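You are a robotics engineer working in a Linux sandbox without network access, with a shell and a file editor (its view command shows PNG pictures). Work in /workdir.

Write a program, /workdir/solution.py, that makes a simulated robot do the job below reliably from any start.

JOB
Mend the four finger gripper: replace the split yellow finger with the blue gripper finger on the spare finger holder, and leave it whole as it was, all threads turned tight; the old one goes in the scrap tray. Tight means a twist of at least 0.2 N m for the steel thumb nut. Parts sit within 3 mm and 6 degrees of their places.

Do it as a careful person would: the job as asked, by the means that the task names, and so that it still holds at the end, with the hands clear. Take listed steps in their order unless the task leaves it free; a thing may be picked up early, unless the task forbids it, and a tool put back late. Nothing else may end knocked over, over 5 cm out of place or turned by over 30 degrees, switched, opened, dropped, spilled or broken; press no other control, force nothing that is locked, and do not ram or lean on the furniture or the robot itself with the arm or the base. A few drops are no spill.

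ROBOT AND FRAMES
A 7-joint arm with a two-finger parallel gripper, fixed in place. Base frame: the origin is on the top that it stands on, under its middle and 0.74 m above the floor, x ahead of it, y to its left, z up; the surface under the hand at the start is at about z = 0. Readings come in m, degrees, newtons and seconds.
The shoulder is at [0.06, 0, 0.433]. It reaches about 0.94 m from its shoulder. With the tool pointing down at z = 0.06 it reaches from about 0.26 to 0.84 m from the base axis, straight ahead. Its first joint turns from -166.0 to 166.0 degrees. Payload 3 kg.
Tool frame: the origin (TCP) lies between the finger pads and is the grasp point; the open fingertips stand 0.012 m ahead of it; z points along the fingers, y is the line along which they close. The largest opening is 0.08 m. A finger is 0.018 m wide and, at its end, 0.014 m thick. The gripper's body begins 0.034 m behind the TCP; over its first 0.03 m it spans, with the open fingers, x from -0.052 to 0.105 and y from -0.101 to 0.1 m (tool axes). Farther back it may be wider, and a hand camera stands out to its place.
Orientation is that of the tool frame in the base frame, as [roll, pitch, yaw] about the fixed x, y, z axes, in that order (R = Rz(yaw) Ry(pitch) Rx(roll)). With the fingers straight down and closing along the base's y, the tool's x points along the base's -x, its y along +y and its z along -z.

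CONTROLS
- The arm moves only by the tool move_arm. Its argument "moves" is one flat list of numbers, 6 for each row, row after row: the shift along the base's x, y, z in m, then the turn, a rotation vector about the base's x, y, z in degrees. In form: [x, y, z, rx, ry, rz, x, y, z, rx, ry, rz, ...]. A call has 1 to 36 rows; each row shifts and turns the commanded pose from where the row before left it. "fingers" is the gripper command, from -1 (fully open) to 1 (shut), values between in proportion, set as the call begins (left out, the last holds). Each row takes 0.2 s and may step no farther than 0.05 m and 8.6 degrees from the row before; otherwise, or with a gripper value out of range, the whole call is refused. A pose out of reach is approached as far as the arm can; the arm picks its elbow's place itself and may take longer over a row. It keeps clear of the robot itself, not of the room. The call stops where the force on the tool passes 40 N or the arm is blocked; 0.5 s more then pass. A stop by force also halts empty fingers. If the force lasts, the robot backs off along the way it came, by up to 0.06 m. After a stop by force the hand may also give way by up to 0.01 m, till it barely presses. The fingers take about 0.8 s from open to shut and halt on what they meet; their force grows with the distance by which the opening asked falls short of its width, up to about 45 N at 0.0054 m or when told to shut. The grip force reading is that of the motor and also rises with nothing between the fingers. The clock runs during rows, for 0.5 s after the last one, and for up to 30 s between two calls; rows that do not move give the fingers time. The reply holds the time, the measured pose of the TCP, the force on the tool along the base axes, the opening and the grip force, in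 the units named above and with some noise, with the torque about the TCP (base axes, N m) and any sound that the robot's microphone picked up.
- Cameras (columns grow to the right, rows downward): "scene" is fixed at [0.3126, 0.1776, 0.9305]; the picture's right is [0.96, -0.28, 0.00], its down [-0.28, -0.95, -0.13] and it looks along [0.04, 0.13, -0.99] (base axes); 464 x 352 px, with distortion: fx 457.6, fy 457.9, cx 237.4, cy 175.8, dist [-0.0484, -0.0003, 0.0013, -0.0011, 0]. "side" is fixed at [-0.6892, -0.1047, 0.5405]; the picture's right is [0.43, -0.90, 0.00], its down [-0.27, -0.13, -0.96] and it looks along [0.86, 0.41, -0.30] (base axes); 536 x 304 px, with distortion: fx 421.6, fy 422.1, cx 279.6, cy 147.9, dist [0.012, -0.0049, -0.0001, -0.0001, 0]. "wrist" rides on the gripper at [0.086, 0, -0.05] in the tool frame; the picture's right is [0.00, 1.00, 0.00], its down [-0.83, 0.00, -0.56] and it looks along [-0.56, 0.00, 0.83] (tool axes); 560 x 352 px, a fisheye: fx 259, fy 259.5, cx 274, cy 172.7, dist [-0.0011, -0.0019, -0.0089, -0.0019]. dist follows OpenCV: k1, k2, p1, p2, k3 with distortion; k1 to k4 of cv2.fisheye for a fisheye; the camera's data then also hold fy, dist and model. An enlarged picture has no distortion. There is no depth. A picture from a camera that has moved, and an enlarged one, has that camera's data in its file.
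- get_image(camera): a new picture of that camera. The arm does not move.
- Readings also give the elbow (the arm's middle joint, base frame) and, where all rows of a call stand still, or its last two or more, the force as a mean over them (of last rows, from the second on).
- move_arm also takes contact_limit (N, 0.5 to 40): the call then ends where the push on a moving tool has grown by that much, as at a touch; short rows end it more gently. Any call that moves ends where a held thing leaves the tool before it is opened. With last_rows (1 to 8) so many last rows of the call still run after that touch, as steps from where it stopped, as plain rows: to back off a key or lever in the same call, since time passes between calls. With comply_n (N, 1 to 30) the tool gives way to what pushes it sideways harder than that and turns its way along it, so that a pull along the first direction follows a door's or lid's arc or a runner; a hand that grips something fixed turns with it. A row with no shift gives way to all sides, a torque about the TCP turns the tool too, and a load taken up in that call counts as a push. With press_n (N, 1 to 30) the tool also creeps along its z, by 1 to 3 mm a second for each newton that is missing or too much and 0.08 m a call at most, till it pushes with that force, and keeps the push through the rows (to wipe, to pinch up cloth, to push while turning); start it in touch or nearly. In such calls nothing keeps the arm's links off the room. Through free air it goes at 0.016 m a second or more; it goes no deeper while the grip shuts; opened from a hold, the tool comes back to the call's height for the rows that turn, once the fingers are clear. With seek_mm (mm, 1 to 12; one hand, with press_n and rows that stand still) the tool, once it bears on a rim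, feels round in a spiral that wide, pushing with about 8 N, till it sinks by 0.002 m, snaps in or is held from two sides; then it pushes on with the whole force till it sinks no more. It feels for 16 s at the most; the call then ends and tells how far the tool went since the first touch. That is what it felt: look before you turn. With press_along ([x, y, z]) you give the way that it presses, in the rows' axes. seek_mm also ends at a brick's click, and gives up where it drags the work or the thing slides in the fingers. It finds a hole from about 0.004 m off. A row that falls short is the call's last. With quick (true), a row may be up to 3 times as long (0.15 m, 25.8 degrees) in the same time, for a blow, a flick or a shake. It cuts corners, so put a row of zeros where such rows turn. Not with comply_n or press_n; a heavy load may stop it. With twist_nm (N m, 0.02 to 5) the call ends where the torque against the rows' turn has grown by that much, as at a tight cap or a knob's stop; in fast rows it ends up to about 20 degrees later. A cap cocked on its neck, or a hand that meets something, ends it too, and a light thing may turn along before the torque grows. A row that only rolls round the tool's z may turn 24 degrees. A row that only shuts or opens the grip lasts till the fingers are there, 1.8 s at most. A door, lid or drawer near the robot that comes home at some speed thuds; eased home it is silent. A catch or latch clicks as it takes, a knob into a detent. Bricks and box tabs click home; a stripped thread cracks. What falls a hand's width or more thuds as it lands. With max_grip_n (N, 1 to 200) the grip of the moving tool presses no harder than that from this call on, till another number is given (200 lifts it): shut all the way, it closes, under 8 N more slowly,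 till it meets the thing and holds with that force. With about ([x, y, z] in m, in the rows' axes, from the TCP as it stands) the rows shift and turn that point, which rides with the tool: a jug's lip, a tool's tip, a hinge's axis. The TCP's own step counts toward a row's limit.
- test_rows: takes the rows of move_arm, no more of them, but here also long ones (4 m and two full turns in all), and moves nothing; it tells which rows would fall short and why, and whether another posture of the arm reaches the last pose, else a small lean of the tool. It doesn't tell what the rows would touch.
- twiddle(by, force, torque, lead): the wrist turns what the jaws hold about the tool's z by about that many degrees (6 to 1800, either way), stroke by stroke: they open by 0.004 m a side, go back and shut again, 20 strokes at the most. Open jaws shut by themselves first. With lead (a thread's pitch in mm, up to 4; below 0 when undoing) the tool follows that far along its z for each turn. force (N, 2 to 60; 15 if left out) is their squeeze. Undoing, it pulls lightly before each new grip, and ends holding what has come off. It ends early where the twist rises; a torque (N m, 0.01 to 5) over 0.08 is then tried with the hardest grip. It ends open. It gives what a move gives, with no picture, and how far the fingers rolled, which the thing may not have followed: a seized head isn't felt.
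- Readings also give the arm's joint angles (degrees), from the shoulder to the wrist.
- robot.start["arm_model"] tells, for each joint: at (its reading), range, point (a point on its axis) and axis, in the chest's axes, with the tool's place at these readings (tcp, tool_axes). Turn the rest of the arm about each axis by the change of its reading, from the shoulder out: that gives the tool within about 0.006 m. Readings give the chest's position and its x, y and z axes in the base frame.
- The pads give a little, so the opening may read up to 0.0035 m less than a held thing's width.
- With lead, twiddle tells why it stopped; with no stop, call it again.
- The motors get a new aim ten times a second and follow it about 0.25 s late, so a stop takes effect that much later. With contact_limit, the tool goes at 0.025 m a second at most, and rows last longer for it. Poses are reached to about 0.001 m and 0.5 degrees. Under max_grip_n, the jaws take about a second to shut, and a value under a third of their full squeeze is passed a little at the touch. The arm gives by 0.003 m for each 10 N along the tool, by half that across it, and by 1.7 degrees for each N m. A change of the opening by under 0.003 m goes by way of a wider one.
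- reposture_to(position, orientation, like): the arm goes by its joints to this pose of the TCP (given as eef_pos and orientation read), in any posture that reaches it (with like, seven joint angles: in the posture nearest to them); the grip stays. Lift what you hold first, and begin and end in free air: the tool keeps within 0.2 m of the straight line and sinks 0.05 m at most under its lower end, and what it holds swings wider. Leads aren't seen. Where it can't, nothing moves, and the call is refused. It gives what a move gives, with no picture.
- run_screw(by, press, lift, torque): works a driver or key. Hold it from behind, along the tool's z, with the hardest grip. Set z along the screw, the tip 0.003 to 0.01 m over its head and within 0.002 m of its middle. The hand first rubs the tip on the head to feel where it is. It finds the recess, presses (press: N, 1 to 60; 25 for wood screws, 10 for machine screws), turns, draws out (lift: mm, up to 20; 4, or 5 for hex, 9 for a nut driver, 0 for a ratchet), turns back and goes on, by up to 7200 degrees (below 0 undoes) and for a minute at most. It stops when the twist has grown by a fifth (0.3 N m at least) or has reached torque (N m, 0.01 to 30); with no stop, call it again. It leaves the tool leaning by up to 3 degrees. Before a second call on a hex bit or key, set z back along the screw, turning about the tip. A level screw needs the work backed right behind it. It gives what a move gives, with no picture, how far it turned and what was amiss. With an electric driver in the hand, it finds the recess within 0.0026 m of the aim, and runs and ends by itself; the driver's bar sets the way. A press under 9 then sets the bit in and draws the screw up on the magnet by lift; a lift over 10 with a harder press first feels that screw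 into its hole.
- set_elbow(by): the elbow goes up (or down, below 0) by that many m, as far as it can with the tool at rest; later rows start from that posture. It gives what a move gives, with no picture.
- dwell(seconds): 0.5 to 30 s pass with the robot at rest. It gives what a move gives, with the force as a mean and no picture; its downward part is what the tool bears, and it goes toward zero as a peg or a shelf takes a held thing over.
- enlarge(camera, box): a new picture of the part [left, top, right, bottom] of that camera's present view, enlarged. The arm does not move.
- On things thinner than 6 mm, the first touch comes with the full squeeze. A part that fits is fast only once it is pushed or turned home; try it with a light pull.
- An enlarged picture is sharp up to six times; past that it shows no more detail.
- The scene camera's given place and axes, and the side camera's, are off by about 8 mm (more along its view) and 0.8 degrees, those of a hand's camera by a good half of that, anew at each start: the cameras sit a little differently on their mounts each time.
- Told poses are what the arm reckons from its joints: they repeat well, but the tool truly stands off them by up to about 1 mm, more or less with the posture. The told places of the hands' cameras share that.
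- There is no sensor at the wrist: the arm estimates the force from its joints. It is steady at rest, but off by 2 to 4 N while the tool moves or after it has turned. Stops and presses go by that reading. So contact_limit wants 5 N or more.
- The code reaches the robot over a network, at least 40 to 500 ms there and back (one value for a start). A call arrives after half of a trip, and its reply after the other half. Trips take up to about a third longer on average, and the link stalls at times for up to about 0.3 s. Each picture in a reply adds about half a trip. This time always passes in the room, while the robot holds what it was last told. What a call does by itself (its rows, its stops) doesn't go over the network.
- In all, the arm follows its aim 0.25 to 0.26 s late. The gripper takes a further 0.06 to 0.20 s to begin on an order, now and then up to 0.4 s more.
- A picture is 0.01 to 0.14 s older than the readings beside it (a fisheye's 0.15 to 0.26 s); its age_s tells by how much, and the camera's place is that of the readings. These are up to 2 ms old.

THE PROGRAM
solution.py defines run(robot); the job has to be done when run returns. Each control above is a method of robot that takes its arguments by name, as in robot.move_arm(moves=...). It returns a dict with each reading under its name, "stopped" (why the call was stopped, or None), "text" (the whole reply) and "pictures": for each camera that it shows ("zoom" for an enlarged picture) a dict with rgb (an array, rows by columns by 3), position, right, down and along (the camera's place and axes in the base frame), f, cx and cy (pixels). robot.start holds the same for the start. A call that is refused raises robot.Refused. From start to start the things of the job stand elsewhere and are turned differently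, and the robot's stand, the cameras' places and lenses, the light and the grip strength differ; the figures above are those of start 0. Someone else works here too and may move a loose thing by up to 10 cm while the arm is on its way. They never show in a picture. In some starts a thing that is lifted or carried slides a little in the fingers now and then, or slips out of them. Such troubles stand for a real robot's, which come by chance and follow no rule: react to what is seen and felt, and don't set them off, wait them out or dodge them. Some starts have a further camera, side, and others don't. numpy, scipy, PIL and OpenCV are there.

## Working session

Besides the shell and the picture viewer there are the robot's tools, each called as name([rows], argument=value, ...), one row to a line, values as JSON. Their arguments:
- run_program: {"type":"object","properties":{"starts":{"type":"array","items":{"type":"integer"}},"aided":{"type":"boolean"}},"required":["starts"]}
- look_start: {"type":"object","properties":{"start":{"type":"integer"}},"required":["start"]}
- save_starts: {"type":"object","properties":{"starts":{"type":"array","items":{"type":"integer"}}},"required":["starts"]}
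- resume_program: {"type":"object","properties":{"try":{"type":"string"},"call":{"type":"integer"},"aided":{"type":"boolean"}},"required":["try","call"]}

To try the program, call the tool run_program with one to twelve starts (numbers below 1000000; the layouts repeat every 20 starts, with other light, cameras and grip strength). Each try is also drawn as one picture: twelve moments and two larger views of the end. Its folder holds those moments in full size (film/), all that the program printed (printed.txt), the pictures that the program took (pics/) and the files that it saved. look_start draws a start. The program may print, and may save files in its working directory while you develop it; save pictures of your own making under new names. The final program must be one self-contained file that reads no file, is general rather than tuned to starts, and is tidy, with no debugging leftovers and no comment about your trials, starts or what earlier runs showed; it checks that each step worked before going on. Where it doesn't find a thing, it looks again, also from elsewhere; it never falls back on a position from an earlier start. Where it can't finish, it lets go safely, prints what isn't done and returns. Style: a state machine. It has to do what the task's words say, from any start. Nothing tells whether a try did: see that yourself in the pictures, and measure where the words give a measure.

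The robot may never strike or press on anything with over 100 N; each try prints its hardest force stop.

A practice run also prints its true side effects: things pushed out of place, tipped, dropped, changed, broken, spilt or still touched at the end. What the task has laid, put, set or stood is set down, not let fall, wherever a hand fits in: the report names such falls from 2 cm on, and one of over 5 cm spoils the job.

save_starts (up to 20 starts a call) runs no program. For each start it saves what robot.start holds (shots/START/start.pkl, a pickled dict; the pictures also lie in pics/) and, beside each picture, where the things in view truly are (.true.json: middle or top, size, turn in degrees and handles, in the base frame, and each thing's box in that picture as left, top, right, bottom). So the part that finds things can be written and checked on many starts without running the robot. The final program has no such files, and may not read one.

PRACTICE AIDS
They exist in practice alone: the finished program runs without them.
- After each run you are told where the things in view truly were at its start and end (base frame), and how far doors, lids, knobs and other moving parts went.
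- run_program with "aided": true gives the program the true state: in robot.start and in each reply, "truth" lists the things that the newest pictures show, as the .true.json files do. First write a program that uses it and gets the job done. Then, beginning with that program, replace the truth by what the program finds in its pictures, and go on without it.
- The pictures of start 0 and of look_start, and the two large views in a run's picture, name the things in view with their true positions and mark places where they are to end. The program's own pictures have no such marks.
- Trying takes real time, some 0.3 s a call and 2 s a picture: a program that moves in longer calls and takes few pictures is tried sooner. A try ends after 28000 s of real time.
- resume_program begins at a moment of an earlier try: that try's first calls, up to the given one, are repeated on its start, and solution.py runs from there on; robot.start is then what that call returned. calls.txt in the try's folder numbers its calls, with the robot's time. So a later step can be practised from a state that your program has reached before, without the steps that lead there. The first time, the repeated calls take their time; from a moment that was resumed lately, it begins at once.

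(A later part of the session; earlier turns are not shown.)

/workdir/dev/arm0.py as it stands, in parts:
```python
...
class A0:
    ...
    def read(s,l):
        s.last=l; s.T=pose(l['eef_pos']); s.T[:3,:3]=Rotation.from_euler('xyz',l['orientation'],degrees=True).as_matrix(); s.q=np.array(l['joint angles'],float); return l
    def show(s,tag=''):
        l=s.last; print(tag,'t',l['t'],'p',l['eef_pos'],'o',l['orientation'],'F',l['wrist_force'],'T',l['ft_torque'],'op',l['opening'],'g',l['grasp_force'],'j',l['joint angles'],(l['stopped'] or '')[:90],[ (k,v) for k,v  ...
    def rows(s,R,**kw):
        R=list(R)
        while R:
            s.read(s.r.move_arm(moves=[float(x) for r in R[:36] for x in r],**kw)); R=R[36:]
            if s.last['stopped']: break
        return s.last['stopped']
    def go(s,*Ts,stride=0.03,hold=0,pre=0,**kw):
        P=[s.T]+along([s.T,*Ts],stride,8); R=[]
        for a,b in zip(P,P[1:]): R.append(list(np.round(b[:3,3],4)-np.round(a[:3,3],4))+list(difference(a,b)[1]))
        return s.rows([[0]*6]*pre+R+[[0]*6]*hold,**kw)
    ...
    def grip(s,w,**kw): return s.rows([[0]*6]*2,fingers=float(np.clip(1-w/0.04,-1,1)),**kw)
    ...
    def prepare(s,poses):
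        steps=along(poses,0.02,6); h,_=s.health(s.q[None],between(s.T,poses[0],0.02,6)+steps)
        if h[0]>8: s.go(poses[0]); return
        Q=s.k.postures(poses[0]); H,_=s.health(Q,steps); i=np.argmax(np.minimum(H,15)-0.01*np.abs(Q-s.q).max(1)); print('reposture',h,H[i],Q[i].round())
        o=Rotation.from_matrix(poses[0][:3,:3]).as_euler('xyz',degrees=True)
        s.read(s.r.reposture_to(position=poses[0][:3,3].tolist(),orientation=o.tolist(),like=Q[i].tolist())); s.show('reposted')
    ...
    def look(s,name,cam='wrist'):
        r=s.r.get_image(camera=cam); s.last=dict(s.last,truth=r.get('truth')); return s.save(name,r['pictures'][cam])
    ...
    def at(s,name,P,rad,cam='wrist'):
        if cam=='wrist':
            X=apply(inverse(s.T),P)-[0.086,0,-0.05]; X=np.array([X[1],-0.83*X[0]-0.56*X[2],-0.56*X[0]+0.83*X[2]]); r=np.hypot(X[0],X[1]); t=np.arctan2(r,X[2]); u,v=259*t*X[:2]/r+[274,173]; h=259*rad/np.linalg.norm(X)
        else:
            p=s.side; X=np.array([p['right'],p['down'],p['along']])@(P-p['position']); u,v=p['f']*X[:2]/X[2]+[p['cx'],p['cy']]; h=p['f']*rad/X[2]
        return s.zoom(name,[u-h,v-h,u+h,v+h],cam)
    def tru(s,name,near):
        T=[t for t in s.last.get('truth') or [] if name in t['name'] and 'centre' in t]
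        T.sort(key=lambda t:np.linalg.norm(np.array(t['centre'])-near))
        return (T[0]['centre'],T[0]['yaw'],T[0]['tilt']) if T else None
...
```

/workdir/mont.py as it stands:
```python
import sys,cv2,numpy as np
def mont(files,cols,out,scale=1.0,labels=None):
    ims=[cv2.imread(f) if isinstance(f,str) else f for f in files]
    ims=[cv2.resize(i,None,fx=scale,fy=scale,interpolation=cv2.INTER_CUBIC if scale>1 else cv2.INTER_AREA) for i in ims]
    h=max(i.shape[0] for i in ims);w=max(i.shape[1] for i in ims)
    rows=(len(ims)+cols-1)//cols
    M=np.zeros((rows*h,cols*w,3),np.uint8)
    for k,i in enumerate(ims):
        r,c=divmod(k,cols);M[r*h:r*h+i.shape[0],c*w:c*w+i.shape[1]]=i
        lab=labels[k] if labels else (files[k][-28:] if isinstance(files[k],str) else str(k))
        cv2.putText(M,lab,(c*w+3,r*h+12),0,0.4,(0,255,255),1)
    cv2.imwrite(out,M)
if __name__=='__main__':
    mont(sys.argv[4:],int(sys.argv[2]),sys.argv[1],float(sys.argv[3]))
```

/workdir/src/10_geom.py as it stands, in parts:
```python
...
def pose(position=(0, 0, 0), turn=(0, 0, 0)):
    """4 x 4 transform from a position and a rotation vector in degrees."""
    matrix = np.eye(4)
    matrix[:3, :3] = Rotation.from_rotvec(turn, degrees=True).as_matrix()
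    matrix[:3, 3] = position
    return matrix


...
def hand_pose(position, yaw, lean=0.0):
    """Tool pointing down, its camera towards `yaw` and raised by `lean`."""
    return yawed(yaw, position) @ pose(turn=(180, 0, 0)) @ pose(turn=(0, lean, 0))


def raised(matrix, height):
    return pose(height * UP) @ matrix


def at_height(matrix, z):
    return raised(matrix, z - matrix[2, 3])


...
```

View /workdir/v/a.png

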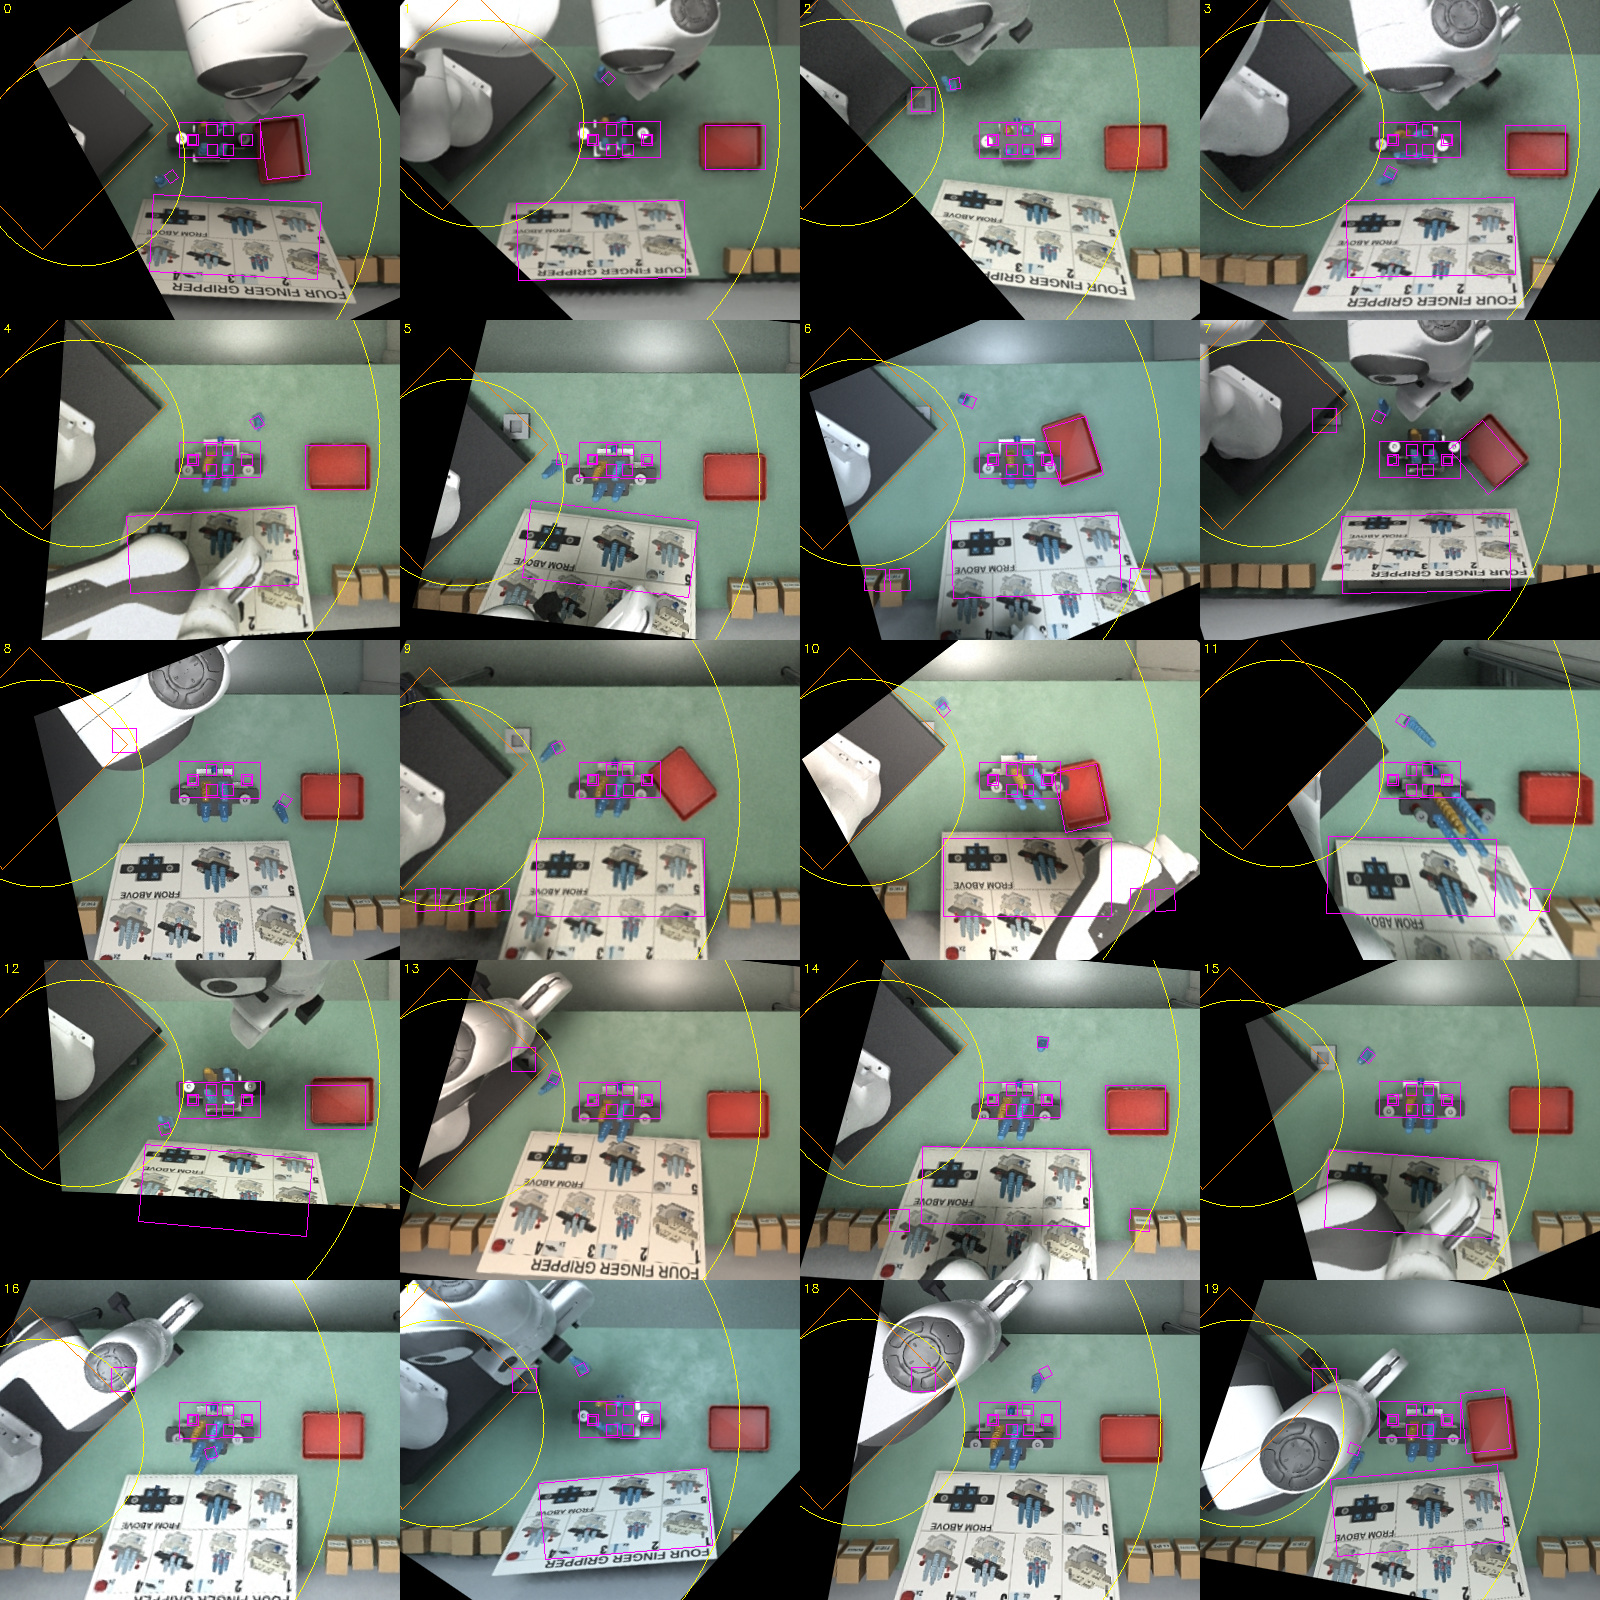

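```bash
cd /workdir; cat > dev/e9.py <<'E'
def run(robot):
    C=np.array([0.3359,0.2864,0]); a=A0(robot,C) if 'eef_pos' in robot.start else None
    a.side=a.look('side','side')
    H=lambda p,z,y=225,l=20: hand_pose(p+z*Z,y,l)
    G=C+0.089*U
    a.prepare([H(G,0.25),H(G,0.085),H(G,0.25)])
    a.go(H(G,0.22),H(G,0.11),fingers=-0.2); a.go(H(G,0.0865),contact_limit=8,hold=2); a.show('at plate'); a.look('p0'); a.at('p0s',C+0.06*U+0.09*Z,0.07,'side')
    a.grip(0,max_grip_n=200); a.rows([[0]*6]*3); a.show('grip'); TG=a.T.copy(); a.look('p1')
    for z in (0.005,0.015,0.03,0.06,0.1):
        a.go(raised(TG,z),contact_limit=10,hold=3); a.show('lift %g'%z); a.look('p_l%d'%(z*1000)); print(a.tru('plate',C)); a.at('p_s%d'%(z*1000),C+(0.08+z)*Z,0.11,'side')
    a.go(raised(TG,0.13),hold=2); a.look('p2'); a.at('p2z',C+0.2*Z+0.04*U,0.06)
    D=0.19*U+0.085*V
    a.go(pose(D)@raised(TG,0.13),pose(D)@raised(TG,-0.06)); a.go(pose(D)@raised(TG,-0.08),contact_limit=6,hold=2); a.show('plate down'); a.look('p3'); print(a.tru('plate',C))
    a.grip(0.05); a.go(raised(a.T,0.06),hold=2); a.look('p4'); print(a.tru('plate',C)); a.go(at_height(a.T,0.22))
    Y=C-0.02*U+0.025*V
    a.go(H(Y+0.02*U,0.20,225,20),hold=2); a.look('y0'); a.at('y0z',C+0.072*Z,0.08); a.at('y0s',C+0.11*Z,0.08,'side')
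    Yg=C-0.02*U+0.028*V
    a.go(H(Yg,0.19,225,10),fingers=0.1); a.go(H(Yg,0.145,225,10),contact_limit=8,hold=2); a.show('at yellow'); a.look('y1'); a.at('y1s',Y+0.12*Z,0.06,'side')
    a.grip(0,max_grip_n=20); a.rows([[0]*6]*3); a.show('grip'); TG=a.T.copy(); a.look('y2'); a.at('y2s',Y+0.12*Z,0.06,'side'); print(a.tru('yellow',C))
    a.go(raised(TG,0.02),contact_limit=10,hold=2); a.show('lift'); a.look('y3'); a.at('y3z',Y+0.12*Z,0.05); a.at('y3s',Y+0.12*Z,0.06,'side'); print(a.tru('yellow',C))
    a.go(raised(TG,0.12),hold=2); a.at('y4z',Y+0.07*Z,0.05); a.at('y4s',Y+0.07*Z,0.04,'side'); a.at('y4h',Y+0.23*Z,0.06); a.at('y4hs',Y+0.23*Z,0.06,'side')
    D=np.array([0.555,0.477,0])-Y
    a.go(pose(D)@raised(TG,0.12),pose(D)@raised(TG,-0.05)); a.go(pose(D)@raised(TG,-0.07),contact_limit=6,hold=2); a.show('yellow down'); a.grip(0.05); a.go(raised(a.T,0.04),hold=2); a.look('y5'); print(a.tru('yellow',C))
    a.go(at_height(a.T,0.22),H(Y+0.03*U,0.19,225,25),hold=2); a.at('pocket',Y+0.072*Z,0.03); a.at('pocket2',C+0.072*Z,0.08); a.show('end')
E
cat src/10_geom.py src/20_kin.py dev/arm0.py dev/e9.py > solution.py
```

```text
(no output)
```

resume_program(try="011_start18", call=289, aided=true)

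```text
start 18: the program ran to its end; ended at 665 s after 63 calls; force stops 3, the hardest at 54 N; side effects: none; picture: runs/012_start18/film.png
truly, at the start (base frame, m): blue gripper finger middle [0.332, 0.318, 0.115], turned 135.0 degrees; blue gripper finger middle [0.296, 0.415, 0.049], turned 74.0 degrees; blue gripper finger middle [0.368, 0.283, 0.115], turned -45.0 degrees; blue gripper finger middle [0.339, 0.255, 0.115], turned -45.0 degrees; retainer plate middle [0.336, 0.286, 0.076], turned -135.0 degrees; red spacer middle [0.384, 0.334, 0.085], turned -135.0 degrees; red spacer middle [0.288, 0.238, 0.085], turned -135.0 degrees; steel thumb nut middle [0.384, 0.334, 0.097], turned -135.0 degrees; steel thumb nut middle [0.288, 0.238, 0.097], turned -135.0 degrees; split yellow finger middle [0.304, 0.29, 0.115], turned 135.0 degrees; mend scrap top [0.555, 0.477, 0.004], turned -135.0 degrees; spare finger holder middle [0.095, 0.187, 0.007], turned -135.0 degrees
truly, at the end (base frame, m): blue gripper finger middle [0.334, 0.316, 0.115], turned 135.0 degrees; blue gripper finger middle [0.296, 0.415, 0.049], turned 74.0 degrees; blue gripper finger middle [0.368, 0.279, 0.116], turned -45.0 degrees; blue gripper finger middle [0.338, 0.253, 0.115], turned -45.0 degrees; retainer plate middle [0.337, 0.284, 0.094], turned -137.0 degrees; red spacer middle [0.364, 0.527, 0.005], turned -133.0 degrees; red spacer middle [0.288, 0.238, 0.091], turned -135.0 degrees; steel thumb nut middle [0.406, 0.569, 0.008], turned -160.0 degrees; steel thumb nut middle [0.288, 0.238, 0.105], turned -155.0 degrees; split yellow finger middle [0.3, 0.294, 0.117], turned 132.0 degrees; mend scrap top [0.555, 0.477, 0.004], turned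 -135.0 degrees; gripper leaflet middle [0.498, 0.156, 0.133], turned -137.0 degrees; spare finger holder middle [0.095, 0.187, 0.007], turned -135.0 degrees; scrap tray middle [0.555, 0.477, 0.015], turned -135.0 degrees
7, -20.1, -135.0] F [0.2, -0.1, -3.5] T [0.14, -0.04, -0.18] op 0.0335 g 42.1 j [94.5, 50.4, -47.4, 119.0, 46.7, 56.8, -30.0]  []
([0.336, 0.287, 0.086], -135.0, 3)
lift 0.03 t 619.9 p [0.3979, 0.3476, 0.1139] o [179.7, -20.4, -135.0] F [-3.6, -1.8, -8.9] T [0.09, -0.22, 0.02] op 0.0337 g 42.6 j [96.1, 49.5, -49.4, 119.7, 46.3, 58.2, -29.9]  []
([0.336, 0.286, 0.091], -135.0, 7)
lift 0.06 t 622.3 p [0.3956, 0.3454, 0.1281] o [-179.8, -20.9, -135.1] F [1.3, -0.1, -4.3] T [-0.09, 0.04, 0.14] op 0.0337 g 42.2 j [97.3, 47.6, -50.7, 120.7, 44.1, 59.2, -28.7] stopped in row 2: the force on the tool changed by as much as was asked; the commanded pos []
([0.335, 0.285, 0.097], -135.0, 13)
lift 0.1 t 624.4 p [0.3953, 0.3448, 0.1315] o [-179.9, -20.9, -135.2] F [0.5, 0.7, -9.6] T [-0.11, 0.31, 0.02] op 0.0337 g 42.3 j [97.3, 46.8, -50.8, 121.1, 43.4, 59.1, -28.4] stopped in row 1: the force on the tool changed by as much as was asked; the commanded pos []
([0.335, 0.285, 0.098], -135.0, 14)
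plate down t 632.1 p [0.4729, 0.5426, 0.0146] o [179.7, -19.7, -135.0] F [-2.1, 0.2, 3.4] T [0.21, -0.21, 0.05] op 0.0 g 31.0 j [71.9, 82.5, -37.0, 54.2, 43.4, 75.1, -8.1] stopped in row 1: the force on the tool changed by as much as was asked; the commanded pos []
([0.334, 0.287, 0.094], -133.0, 11)
([0.334, 0.287, 0.094], -133.0, 11)
at yellow t 646.0 p [0.302, 0.2926, 0.1448] o [-180.0, -10.1, -134.8] F [0.7, -2.4, 0.7] T [0.23, 0.14, 0.06] op 0.0356 g 0.0 j [111.2, 26.9, -52.0, 148.8, 46.4, 33.4, -28.1]  []
grip t 650.7 p [0.3019, 0.2923, 0.1447] o [180.0, -9.9, -135.0] F [0.0, -1.2, -0.2] T [0.09, 0.08, 0.05] op 0.0137 g 20.7 j [111.1, 26.8, -51.9, 148.9, 46.6, 33.2, -28.1]  []
([0.301, 0.291, 0.116], 136.0, 4)
lift t 652.8 p [0.3013, 0.2922, 0.1548] o [180.0, -10.1, -134.9] F [-1.4, -2.0, -0.5] T [0.18, 0.01, -0.06] op 0.0137 g 19.9 j [113.2, 24.9, -54.7, 149.6, 43.6, 33.8, -26.0] stopped in row 1: the force on the tool changed by as much as was asked; the commanded pos []
([0.3, 0.291, 0.126], 136.0, 4)
yellow down t 659.1 p [0.3275, 0.3038, 0.1712] o [179.5, -13.7, -135.5] F [-2.3, -3.4, 1.0] T [0.12, 0.01, 0.04] op 0.0 g 32.3 j [110.0, 26.3, -56.5, 143.4, 37.6, 42.5, -23.3] stopped in row 1: the force on the tool changed by as much as was asked; the commanded pos []
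([0.3, 0.294, 0.117], 132.0, 14)
end t 664.6 p [0.325, 0.3117, 0.1899] o [-179.8, -24.9, -135.0] F [-1.6, 0.1, 0.3] T [-0.01, -0.1, -0.03] op 0.0499 g 0.0 j [108.5, 29.7, -57.5, 135.0, 30.7, 59.5, -19.2]  []
```

```bash
cd /workdir; R=runs/012_start18; head -12 $R/printed.txt; python3 mont.py v/a.png 3 0.9 $R/side.png $R/p0.png $R/p0s.png $R/p_l5.png $R/p_s5.png $R/p_s30.png $R/y1.png $R/y2s.png $R/pocket2.png
```

```text
at plate t 609.5 p [0.3988, 0.3485, 0.0866] o [179.7, -19.8, -134.9] F [-1.4, -0.1, -0.8] T [0.13, -0.18, -0.03] op 0.048 g 0.1 j [93.7, 52.3, -46.1, 118.3, 48.4, 55.7, -30.8]  []
grip t 613.0 p [0.3988, 0.3485, 0.0866] o [179.8, -19.8, -135.0] F [-1.4, 0.4, 0.8] T [0.1, -0.26, -0.01] op 0.0335 g 41.9 j [93.8, 52.3, -46.1, 118.3, 48.4, 55.6, -30.8]  []
lift 0.005 t 614.9 p [0.3987, 0.3486, 0.0911] o [179.7, -19.7, -135.0] F [1.6, -0.9, -1.9] T [0.22, 0.08, -0.08] op 0.0335 g 42.2 j [94.0, 51.6, -46.5, 118.7, 48.0, 55.8, -30.6]  []
([0.336, 0.287, 0.08], -135.0, 0)
lift 0.015 t 617.3 p [0.3986, 0.3491, 0.1017] o [179.7, -20.1, -135.0] F [0.2, -0.1, -3.5] T [0.14, -0.04, -0.18] op 0.0335 g 42.1 j [94.5, 50.4, -47.4, 119.0, 46.7, 56.8, -30.0]  []
([0.336, 0.287, 0.086], -135.0, 3)
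lift 0.03 t 619.9 p [0.3979, 0.3476, 0.1139] o [179.7, -20.4, -135.0] F [-3.6, -1.8, -8.9] T [0.09, -0.22, 0.02] op 0.0337 g 42.6 j [96.1, 49.5, -49.4, 119.7, 46.3, 58.2, -29.9]  []
([0.336, 0.286, 0.091], -135.0, 7)
lift 0.06 t 622.3 p [0.3956, 0.3454, 0.1281] o [-179.8, -20.9, -135.1] F [1.3, -0.1, -4.3] T [-0.09, 0.04, 0.14] op 0.0337 g 42.2 j [97.3, 47.6, -50.7, 120.7, 44.1, 59.2, -28.7] stopped in row 2: the force on the tool changed by as much as was asked; the commanded pos []
([0.335, 0.285, 0.097], -135.0, 13)
lift 0.1 t 624.4 p [0.3953, 0.3448, 0.1315] o [-179.9, -20.9, -135.2] F [0.5, 0.7, -9.6] T [-0.11, 0.31, 0.02] op 0.0337 g 42.3 j [97.3, 46.8, -50.8, 121.1, 43.4, 59.1, -28.4] stopped in row 1: the force on the tool changed by as much as was asked; the commanded pos []
([0.335, 0.285, 0.098], -135.0, 14)
```

View /workdir/v/a.png

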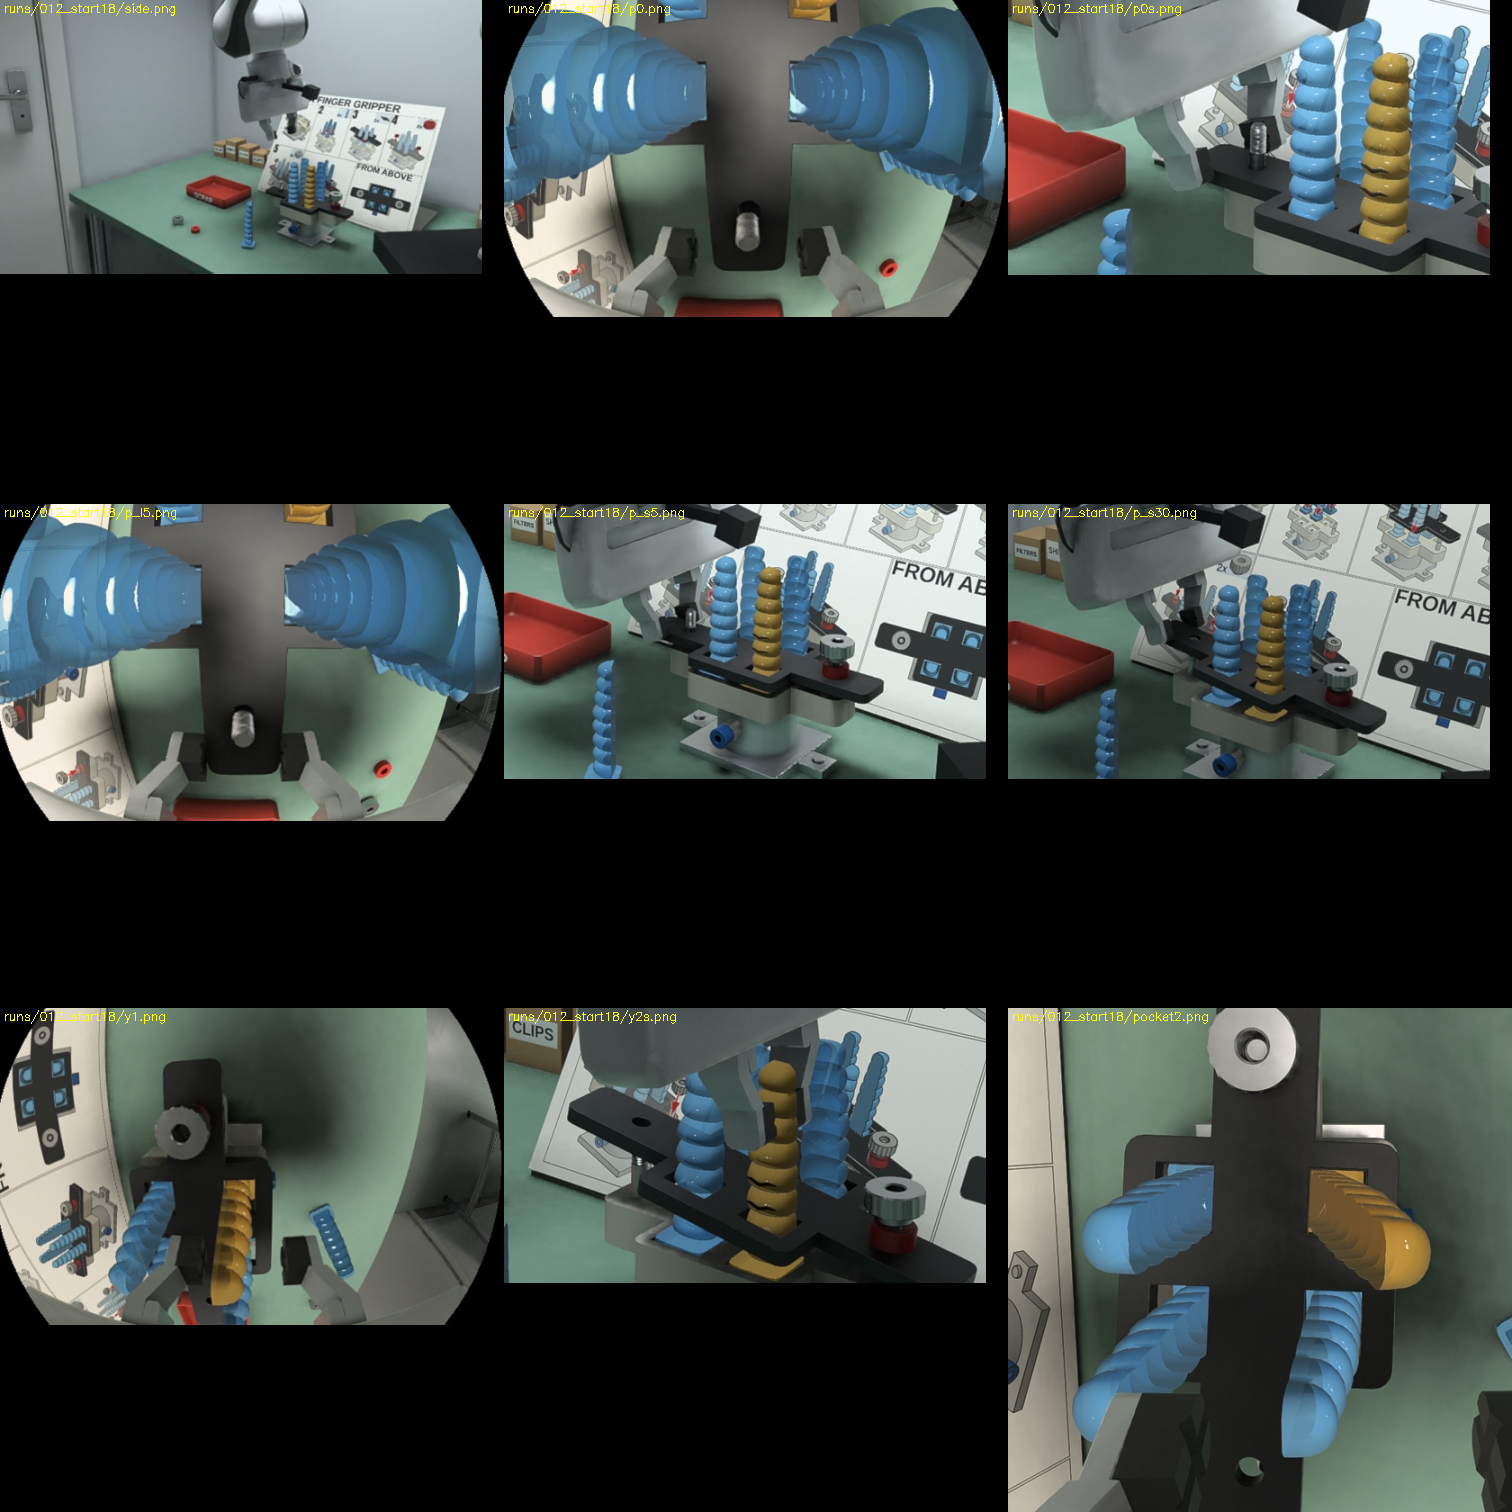

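```bash
cd /workdir; python3 - <<'E'
s=open('dev/e9.py').read()
pre='''    N=C-0.068*U; y=45; H=lambda p,z,yy=y: hand_pose(p+z*Z,yy,17); P=C+0.04*U+0.17*V
    a.go(at_height(a.T,0.27)); o=Rotation.from_matrix(H(P,0.25)[:3,:3]).as_euler('xyz',degrees=True)
    a.read(robot.reposture_to(position=(P+0.25*Z).tolist(),orientation=o.tolist(),like=[-21,39,83,145,-81,42,-100]))
    a.go(H(N,0.22),H(N,0.13),fingers=0.1); a.go(H(N,0.1125),contact_limit=8); a.show('at near')
    for i in range(20):
        a.go(H(N,0.1125,y-32),fingers=0.15,pre=1); a.rows([[0]*6]+[[0,0,0,0,0,8]]*8,fingers=1,max_grip_n=30)
        z0=a.T[2,3]; a.rows([[0,0,0.002,0,0,0],[0]*6]); print(i,a.T[2,3]-z0)
        if a.T[2,3]-z0>0.0012: break
        a.rows([[0,0,-0.002,0,0,0]])
    a.show('off'); a.go(raised(a.T,0.02),contact_limit=8); a.go(H(N,0.22),H(P,0.22),H(P,0.03)); a.go(H(P,0.005),contact_limit=6); a.show('nut down'); a.grip(0.04); a.go(H(P,0.22))
    a.go(H(N,0.22),H(N,0.125)); a.go(H(N,0.0955),contact_limit=8); a.grip(0,max_grip_n=20); a.show('grip'); a.go(H(N,0.125),contact_limit=8,hold=2)
    P=C-0.02*U+0.17*V
    a.go(H(N,0.22),H(P,0.22),H(P,0.03)); a.go(H(P,0.005),contact_limit=6); a.show('spacer down'); a.grip(0.04); a.go(H(P,0.27))
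    T=hand_pose(C+0.089*U+0.27*Z,225,20); o=Rotation.from_matrix(T[:3,:3]).as_euler('xyz',degrees=True)
    a.read(robot.reposture_to(position=T[:3,3].tolist(),orientation=o.tolist(),like=[45,10,0,140,0,65,0])); a.show('natural')
'''
s=s.replace("    H=lambda p,z,y=225,l=20",pre+"    H=lambda p,z,y=225,l=20")
open('dev/e9.py','w').write(s)
E
cat src/10_geom.py src/20_kin.py dev/arm0.py dev/e9.py > solution.py
```

```text
(no output)
```

resume_program(try="011_start18", call=289, aided=true)

```text
start 18: the program ran to its end; ended at 730 s after 84 calls; force stops 1, the hardest at 40 N; side effects: none; picture: runs/013_start18/film.png
truly, at the start (base frame, m): blue gripper finger middle [0.332, 0.318, 0.115], turned 135.0 degrees; blue gripper finger middle [0.296, 0.415, 0.049], turned 74.0 degrees; blue gripper finger middle [0.368, 0.283, 0.115], turned -45.0 degrees; blue gripper finger middle [0.339, 0.255, 0.115], turned -45.0 degrees; retainer plate middle [0.336, 0.286, 0.076], turned -135.0 degrees; red spacer middle [0.384, 0.334, 0.085], turned -135.0 degrees; red spacer middle [0.288, 0.238, 0.085], turned -135.0 degrees; steel thumb nut middle [0.384, 0.334, 0.097], turned -135.0 degrees; steel thumb nut middle [0.288, 0.238, 0.097], turned -135.0 degrees; split yellow finger middle [0.304, 0.29, 0.115], turned 135.0 degrees; mend scrap top [0.555, 0.477, 0.004], turned -135.0 degrees; spare finger holder middle [0.095, 0.187, 0.007], turned -135.0 degrees
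truly, at the end (base frame, m): blue gripper finger middle [0.332, 0.318, 0.115], turned 135.0 degrees; blue gripper finger middle [0.296, 0.415, 0.049], turned 74.0 degrees; blue gripper finger middle [0.368, 0.283, 0.115], turned -45.0 degrees; blue gripper finger middle [0.339, 0.255, 0.115], turned -45.0 degrees; retainer plate middle [0.41, 0.48, 0.004], turned -135.0 degrees; red spacer middle [0.364, 0.527, 0.005], turned -133.0 degrees; red spacer middle [0.2, 0.392, 0.005], turned -118.0 degrees; steel thumb nut middle [0.406, 0.569, 0.008], turned -160.0 degrees; steel thumb nut middle [0.177, 0.348, 0.008], turned 20.0 degrees; split yellow finger middle [0.555, 0.477, 0.053], turned 135.0 degrees; mend scrap top [0.555, 0.477, 0.004], turned -135.0 degrees; gripper leaflet middle [0.498, 0.156, 0.133], turned -137.0 degrees; spare finger holder middle [0.095, 0.187, 0.007], turned -135.0 degrees; scrap tray middle [0.555, 0.477, 0.015], turned -135.0 degrees
.7 j [44.8, 36.7, 0.9, 121.5, 0.1, 41.9, 0.9]  []
lift 0.005 t 672.0 p [0.398, 0.3491, 0.0915] o [179.7, -19.7, -135.3] F [-2.1, -0.4, -3.4] T [0.13, -0.32, 0.04] op 0.0335 g 42.0 j [44.7, 35.9, 1.0, 122.0, 0.1, 41.9, 0.9]  []
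([0.336, 0.286, 0.08], -135.0, 0)
lift 0.015 t 674.4 p [0.3985, 0.3493, 0.1025] o [179.7, -19.9, -135.3] F [-0.6, 0.3, -1.6] T [0.03, -0.16, 0.03] op 0.0335 g 42.7 j [44.6, 34.4, 1.0, 122.3, 0.1, 43.2, 0.9]  []
([0.336, 0.287, 0.091], -135.0, 0)
lift 0.03 t 676.9 p [0.3984, 0.3491, 0.1167] o [179.7, -20.1, -135.3] F [0.1, -2.2, -3.3] T [0.33, -0.05, -0.01] op 0.0335 g 42.0 j [44.6, 32.4, 1.1, 122.8, 0.1, 44.9, 1.0]  []
([0.336, 0.286, 0.106], -135.0, 0)
lift 0.06 t 680.2 p [0.398, 0.3493, 0.1467] o [179.7, -20.1, -135.3] F [0.0, 0.7, 0.9] T [0.15, -0.22, -0.03] op 0.0335 g 42.1 j [44.4, 28.3, 1.3, 123.9, 0.0, 48.0, 1.0]  []
([0.336, 0.287, 0.136], -135.0, 0)
lift 0.1 t 683.8 p [0.3985, 0.3492, 0.1872] o [179.7, -20.1, -135.3] F [-1.3, 2.0, -4.0] T [-0.03, -0.22, 0.05] op 0.0335 g 42.2 j [44.1, 23.0, 1.6, 124.6, 0.0, 52.6, 1.0]  []
([0.336, 0.286, 0.176], -135.0, 0)
plate down t 691.5 p [0.4725, 0.5429, 0.0149] o [179.7, -20.0, -135.1] F [-1.3, -1.2, -0.7] T [0.22, -0.27, 0.07] op 0.0335 g 41.9 j [50.3, 75.7, 3.0, 55.8, -0.4, 68.4, 6.9] stopped in row 1: the force on the tool changed by as much as was asked; the commanded pos []
([0.41, 0.48, 0.004], -135.0, 0)
([0.41, 0.48, 0.004], -135.0, 0)
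at yellow t 705.4 p [0.3017, 0.2916, 0.1447] o [-179.8, -10.1, -135.4] F [1.5, -0.1, -1.4] T [0.05, 0.14, 0.06] op 0.0356 g 0.0 j [44.6, 14.6, 5.0, 152.1, -1.6, 23.5, 6.4]  []
grip t 709.9 p [0.3017, 0.2916, 0.1447] o [-179.8, -10.1, -135.4] F [0.3, 1.0, -1.6] T [-0.03, 0.08, 0.11] op 0.0138 g 16.8 j [44.6, 14.6, 5.0, 152.1, -1.5, 23.4, 6.4]  []
([0.302, 0.292, 0.116], 135.0, 3)
lift t 712.5 p [0.3021, 0.2918, 0.1645] o [-179.8, -10.1, -135.4] F [-1.4, -1.1, 1.2] T [0.21, -0.22, -0.06] op 0.0138 g 16.2 j [44.2, 10.8, 5.6, 152.7, -0.8, 26.6, 5.8]  []
([0.302, 0.292, 0.135], 135.0, 3)
yellow down t 722.6 p [0.5529, 0.478, 0.0827] o [-179.8, -9.8, -135.4] F [2.3, 0.3, -0.4] T [-0.17, 0.28, -0.11] op 0.0138 g 16.7 j [42.9, 58.8, 1.7, 78.1, -2.2, 52.9, 0.7] stopped in row 1: the force on the tool changed by as much as was asked; the commanded pos []
([0.555, 0.477, 0.053], 135.0, 0)
end t 729.7 p [0.3247, 0.3115, 0.1901] o [180.0, -25.2, -135.0] F [3.5, -0.6, -0.3] T [-0.08, 0.31, -0.04] op 0.0498 g 0.0 j [42.7, 15.6, 6.1, 136.5, 0.1, 53.0, 3.9]  []
```

```bash
cd /workdir; R=runs/013_start18; head -14 $R/printed.txt; python3 mont.py v/a.png 3 0.95 $R/p2.png $R/p2z.png $R/p4.png $R/y0z.png $R/y1.png $R/y2.png $R/y3z.png $R/y4z.png $R/pocket.png;  python3 mont.py v/b.png 3 0.95 $R/y0s.png $R/y1s.png $R/y2s.png $R/y3s.png $R/y4s.png $R/y4hs.png $R/y4h.png $R/y5.png $R/pocket2.png
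```

```text
at near t 617.9 p [0.2878, 0.2372, 0.1126] o [179.7, -17.0, 44.9] F [0.5, 0.8, 0.7] T [-0.01, -0.02, 0.13] op 0.0361 g 0.1 j [-2.1, 25.8, 32.8, 151.8, -140.5, 13.6, -58.7]  []
0 0.001799999999999996
off t 623.9 p [0.2876, 0.2384, 0.1143] o [-180.0, -17.1, 77.0] F [2.1, -0.8, 0.5] T [0.02, 0.05, 0.16] op 0.0248 g 24.8 j [-6.4, 30.4, 32.9, 147.1, -148.5, 3.7, -87.3]  []
nut down t 633.0 p [0.2442, 0.4344, 0.0143] o [179.9, -17.1, 45.0] F [0.6, -2.1, 1.3] T [0.13, -0.03, 0.06] op 0.0 g 11.1 j [38.2, 49.2, 19.7, 123.7, -118.2, 18.3, -58.9] stopped in row 1: the force on the tool changed by as much as was asked; the commanded pos []
grip t 644.5 p [0.2881, 0.2382, 0.0942] o [-180.0, -17.0, 44.8] F [0.6, 3.2, -0.1] T [-0.1, 0.05, 0.08] op 0.0199 g 2.1 j [-10.8, 33.1, 38.3, 151.6, -138.8, 19.5, -66.2]  []
spacer down t 653.6 p [0.2009, 0.3917, 0.0144] o [179.9, -16.7, 45.0] F [-1.5, 1.5, 1.6] T [-0.26, -0.04, -0.06] op 0.0185 g 19.4 j [44.0, 45.4, 17.0, 131.0, -128.3, 19.0, -43.0] stopped in row 1: the force on the tool passed its limit at 40 N (the readings are from af []
natural t 661.7 p [0.3988, 0.3492, 0.2698] o [179.8, -19.9, -134.9] F [-0.3, -0.1, 0.0] T [-0.35, 0.03, -0.24] op 0.0404 g 0.0 j [46.0, 13.4, -0.2, 124.0, 0.5, 62.5, 0.4]  []
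at plate t 666.8 p [0.3983, 0.3491, 0.0868] o [179.7, -20.0, -134.8] F [0.7, 1.3, 0.0] T [-0.09, 0.04, -0.12] op 0.0484 g 0.1 j [44.8, 36.7, 0.9, 121.5, -0.1, 41.9, 0.6]  []
grip t 670.1 p [0.3984, 0.3491, 0.0869] o [179.7, -20.0, -135.3] F [3.8, 0.1, 2.1] T [0.05, 0.28, -0.22] op 0.0335 g 41.7 j [44.8, 36.7, 0.9, 121.5, 0.1, 41.9, 0.9]  []
lift 0.005 t 672.0 p [0.398, 0.3491, 0.0915] o [179.7, -19.7, -135.3] F [-2.1, -0.4, -3.4] T [0.13, -0.32, 0.04] op 0.0335 g 42.0 j [44.7, 35.9, 1.0, 122.0, 0.1, 41.9, 0.9]  []
([0.336, 0.286, 0.08], -135.0, 0)
lift 0.015 t 674.4 p [0.3985, 0.3493, 0.1025] o [179.7, -19.9, -135.3] F [-0.6, 0.3, -1.6] T [0.03, -0.16, 0.03] op 0.0335 g 42.7 j [44.6, 34.4, 1.0, 122.3, 0.1, 43.2, 0.9]  []
([0.336, 0.287, 0.091], -135.0, 0)
lift 0.03 t 676.9 p [0.3984, 0.3491, 0.1167] o [179.7, -20.1, -135.3] F [0.1, -2.2, -3.3] T [0.33, -0.05, -0.01] op 0.0335 g 42.0 j [44.6, 32.4, 1.1, 122.8, 0.1, 44.9, 1.0]  []
```

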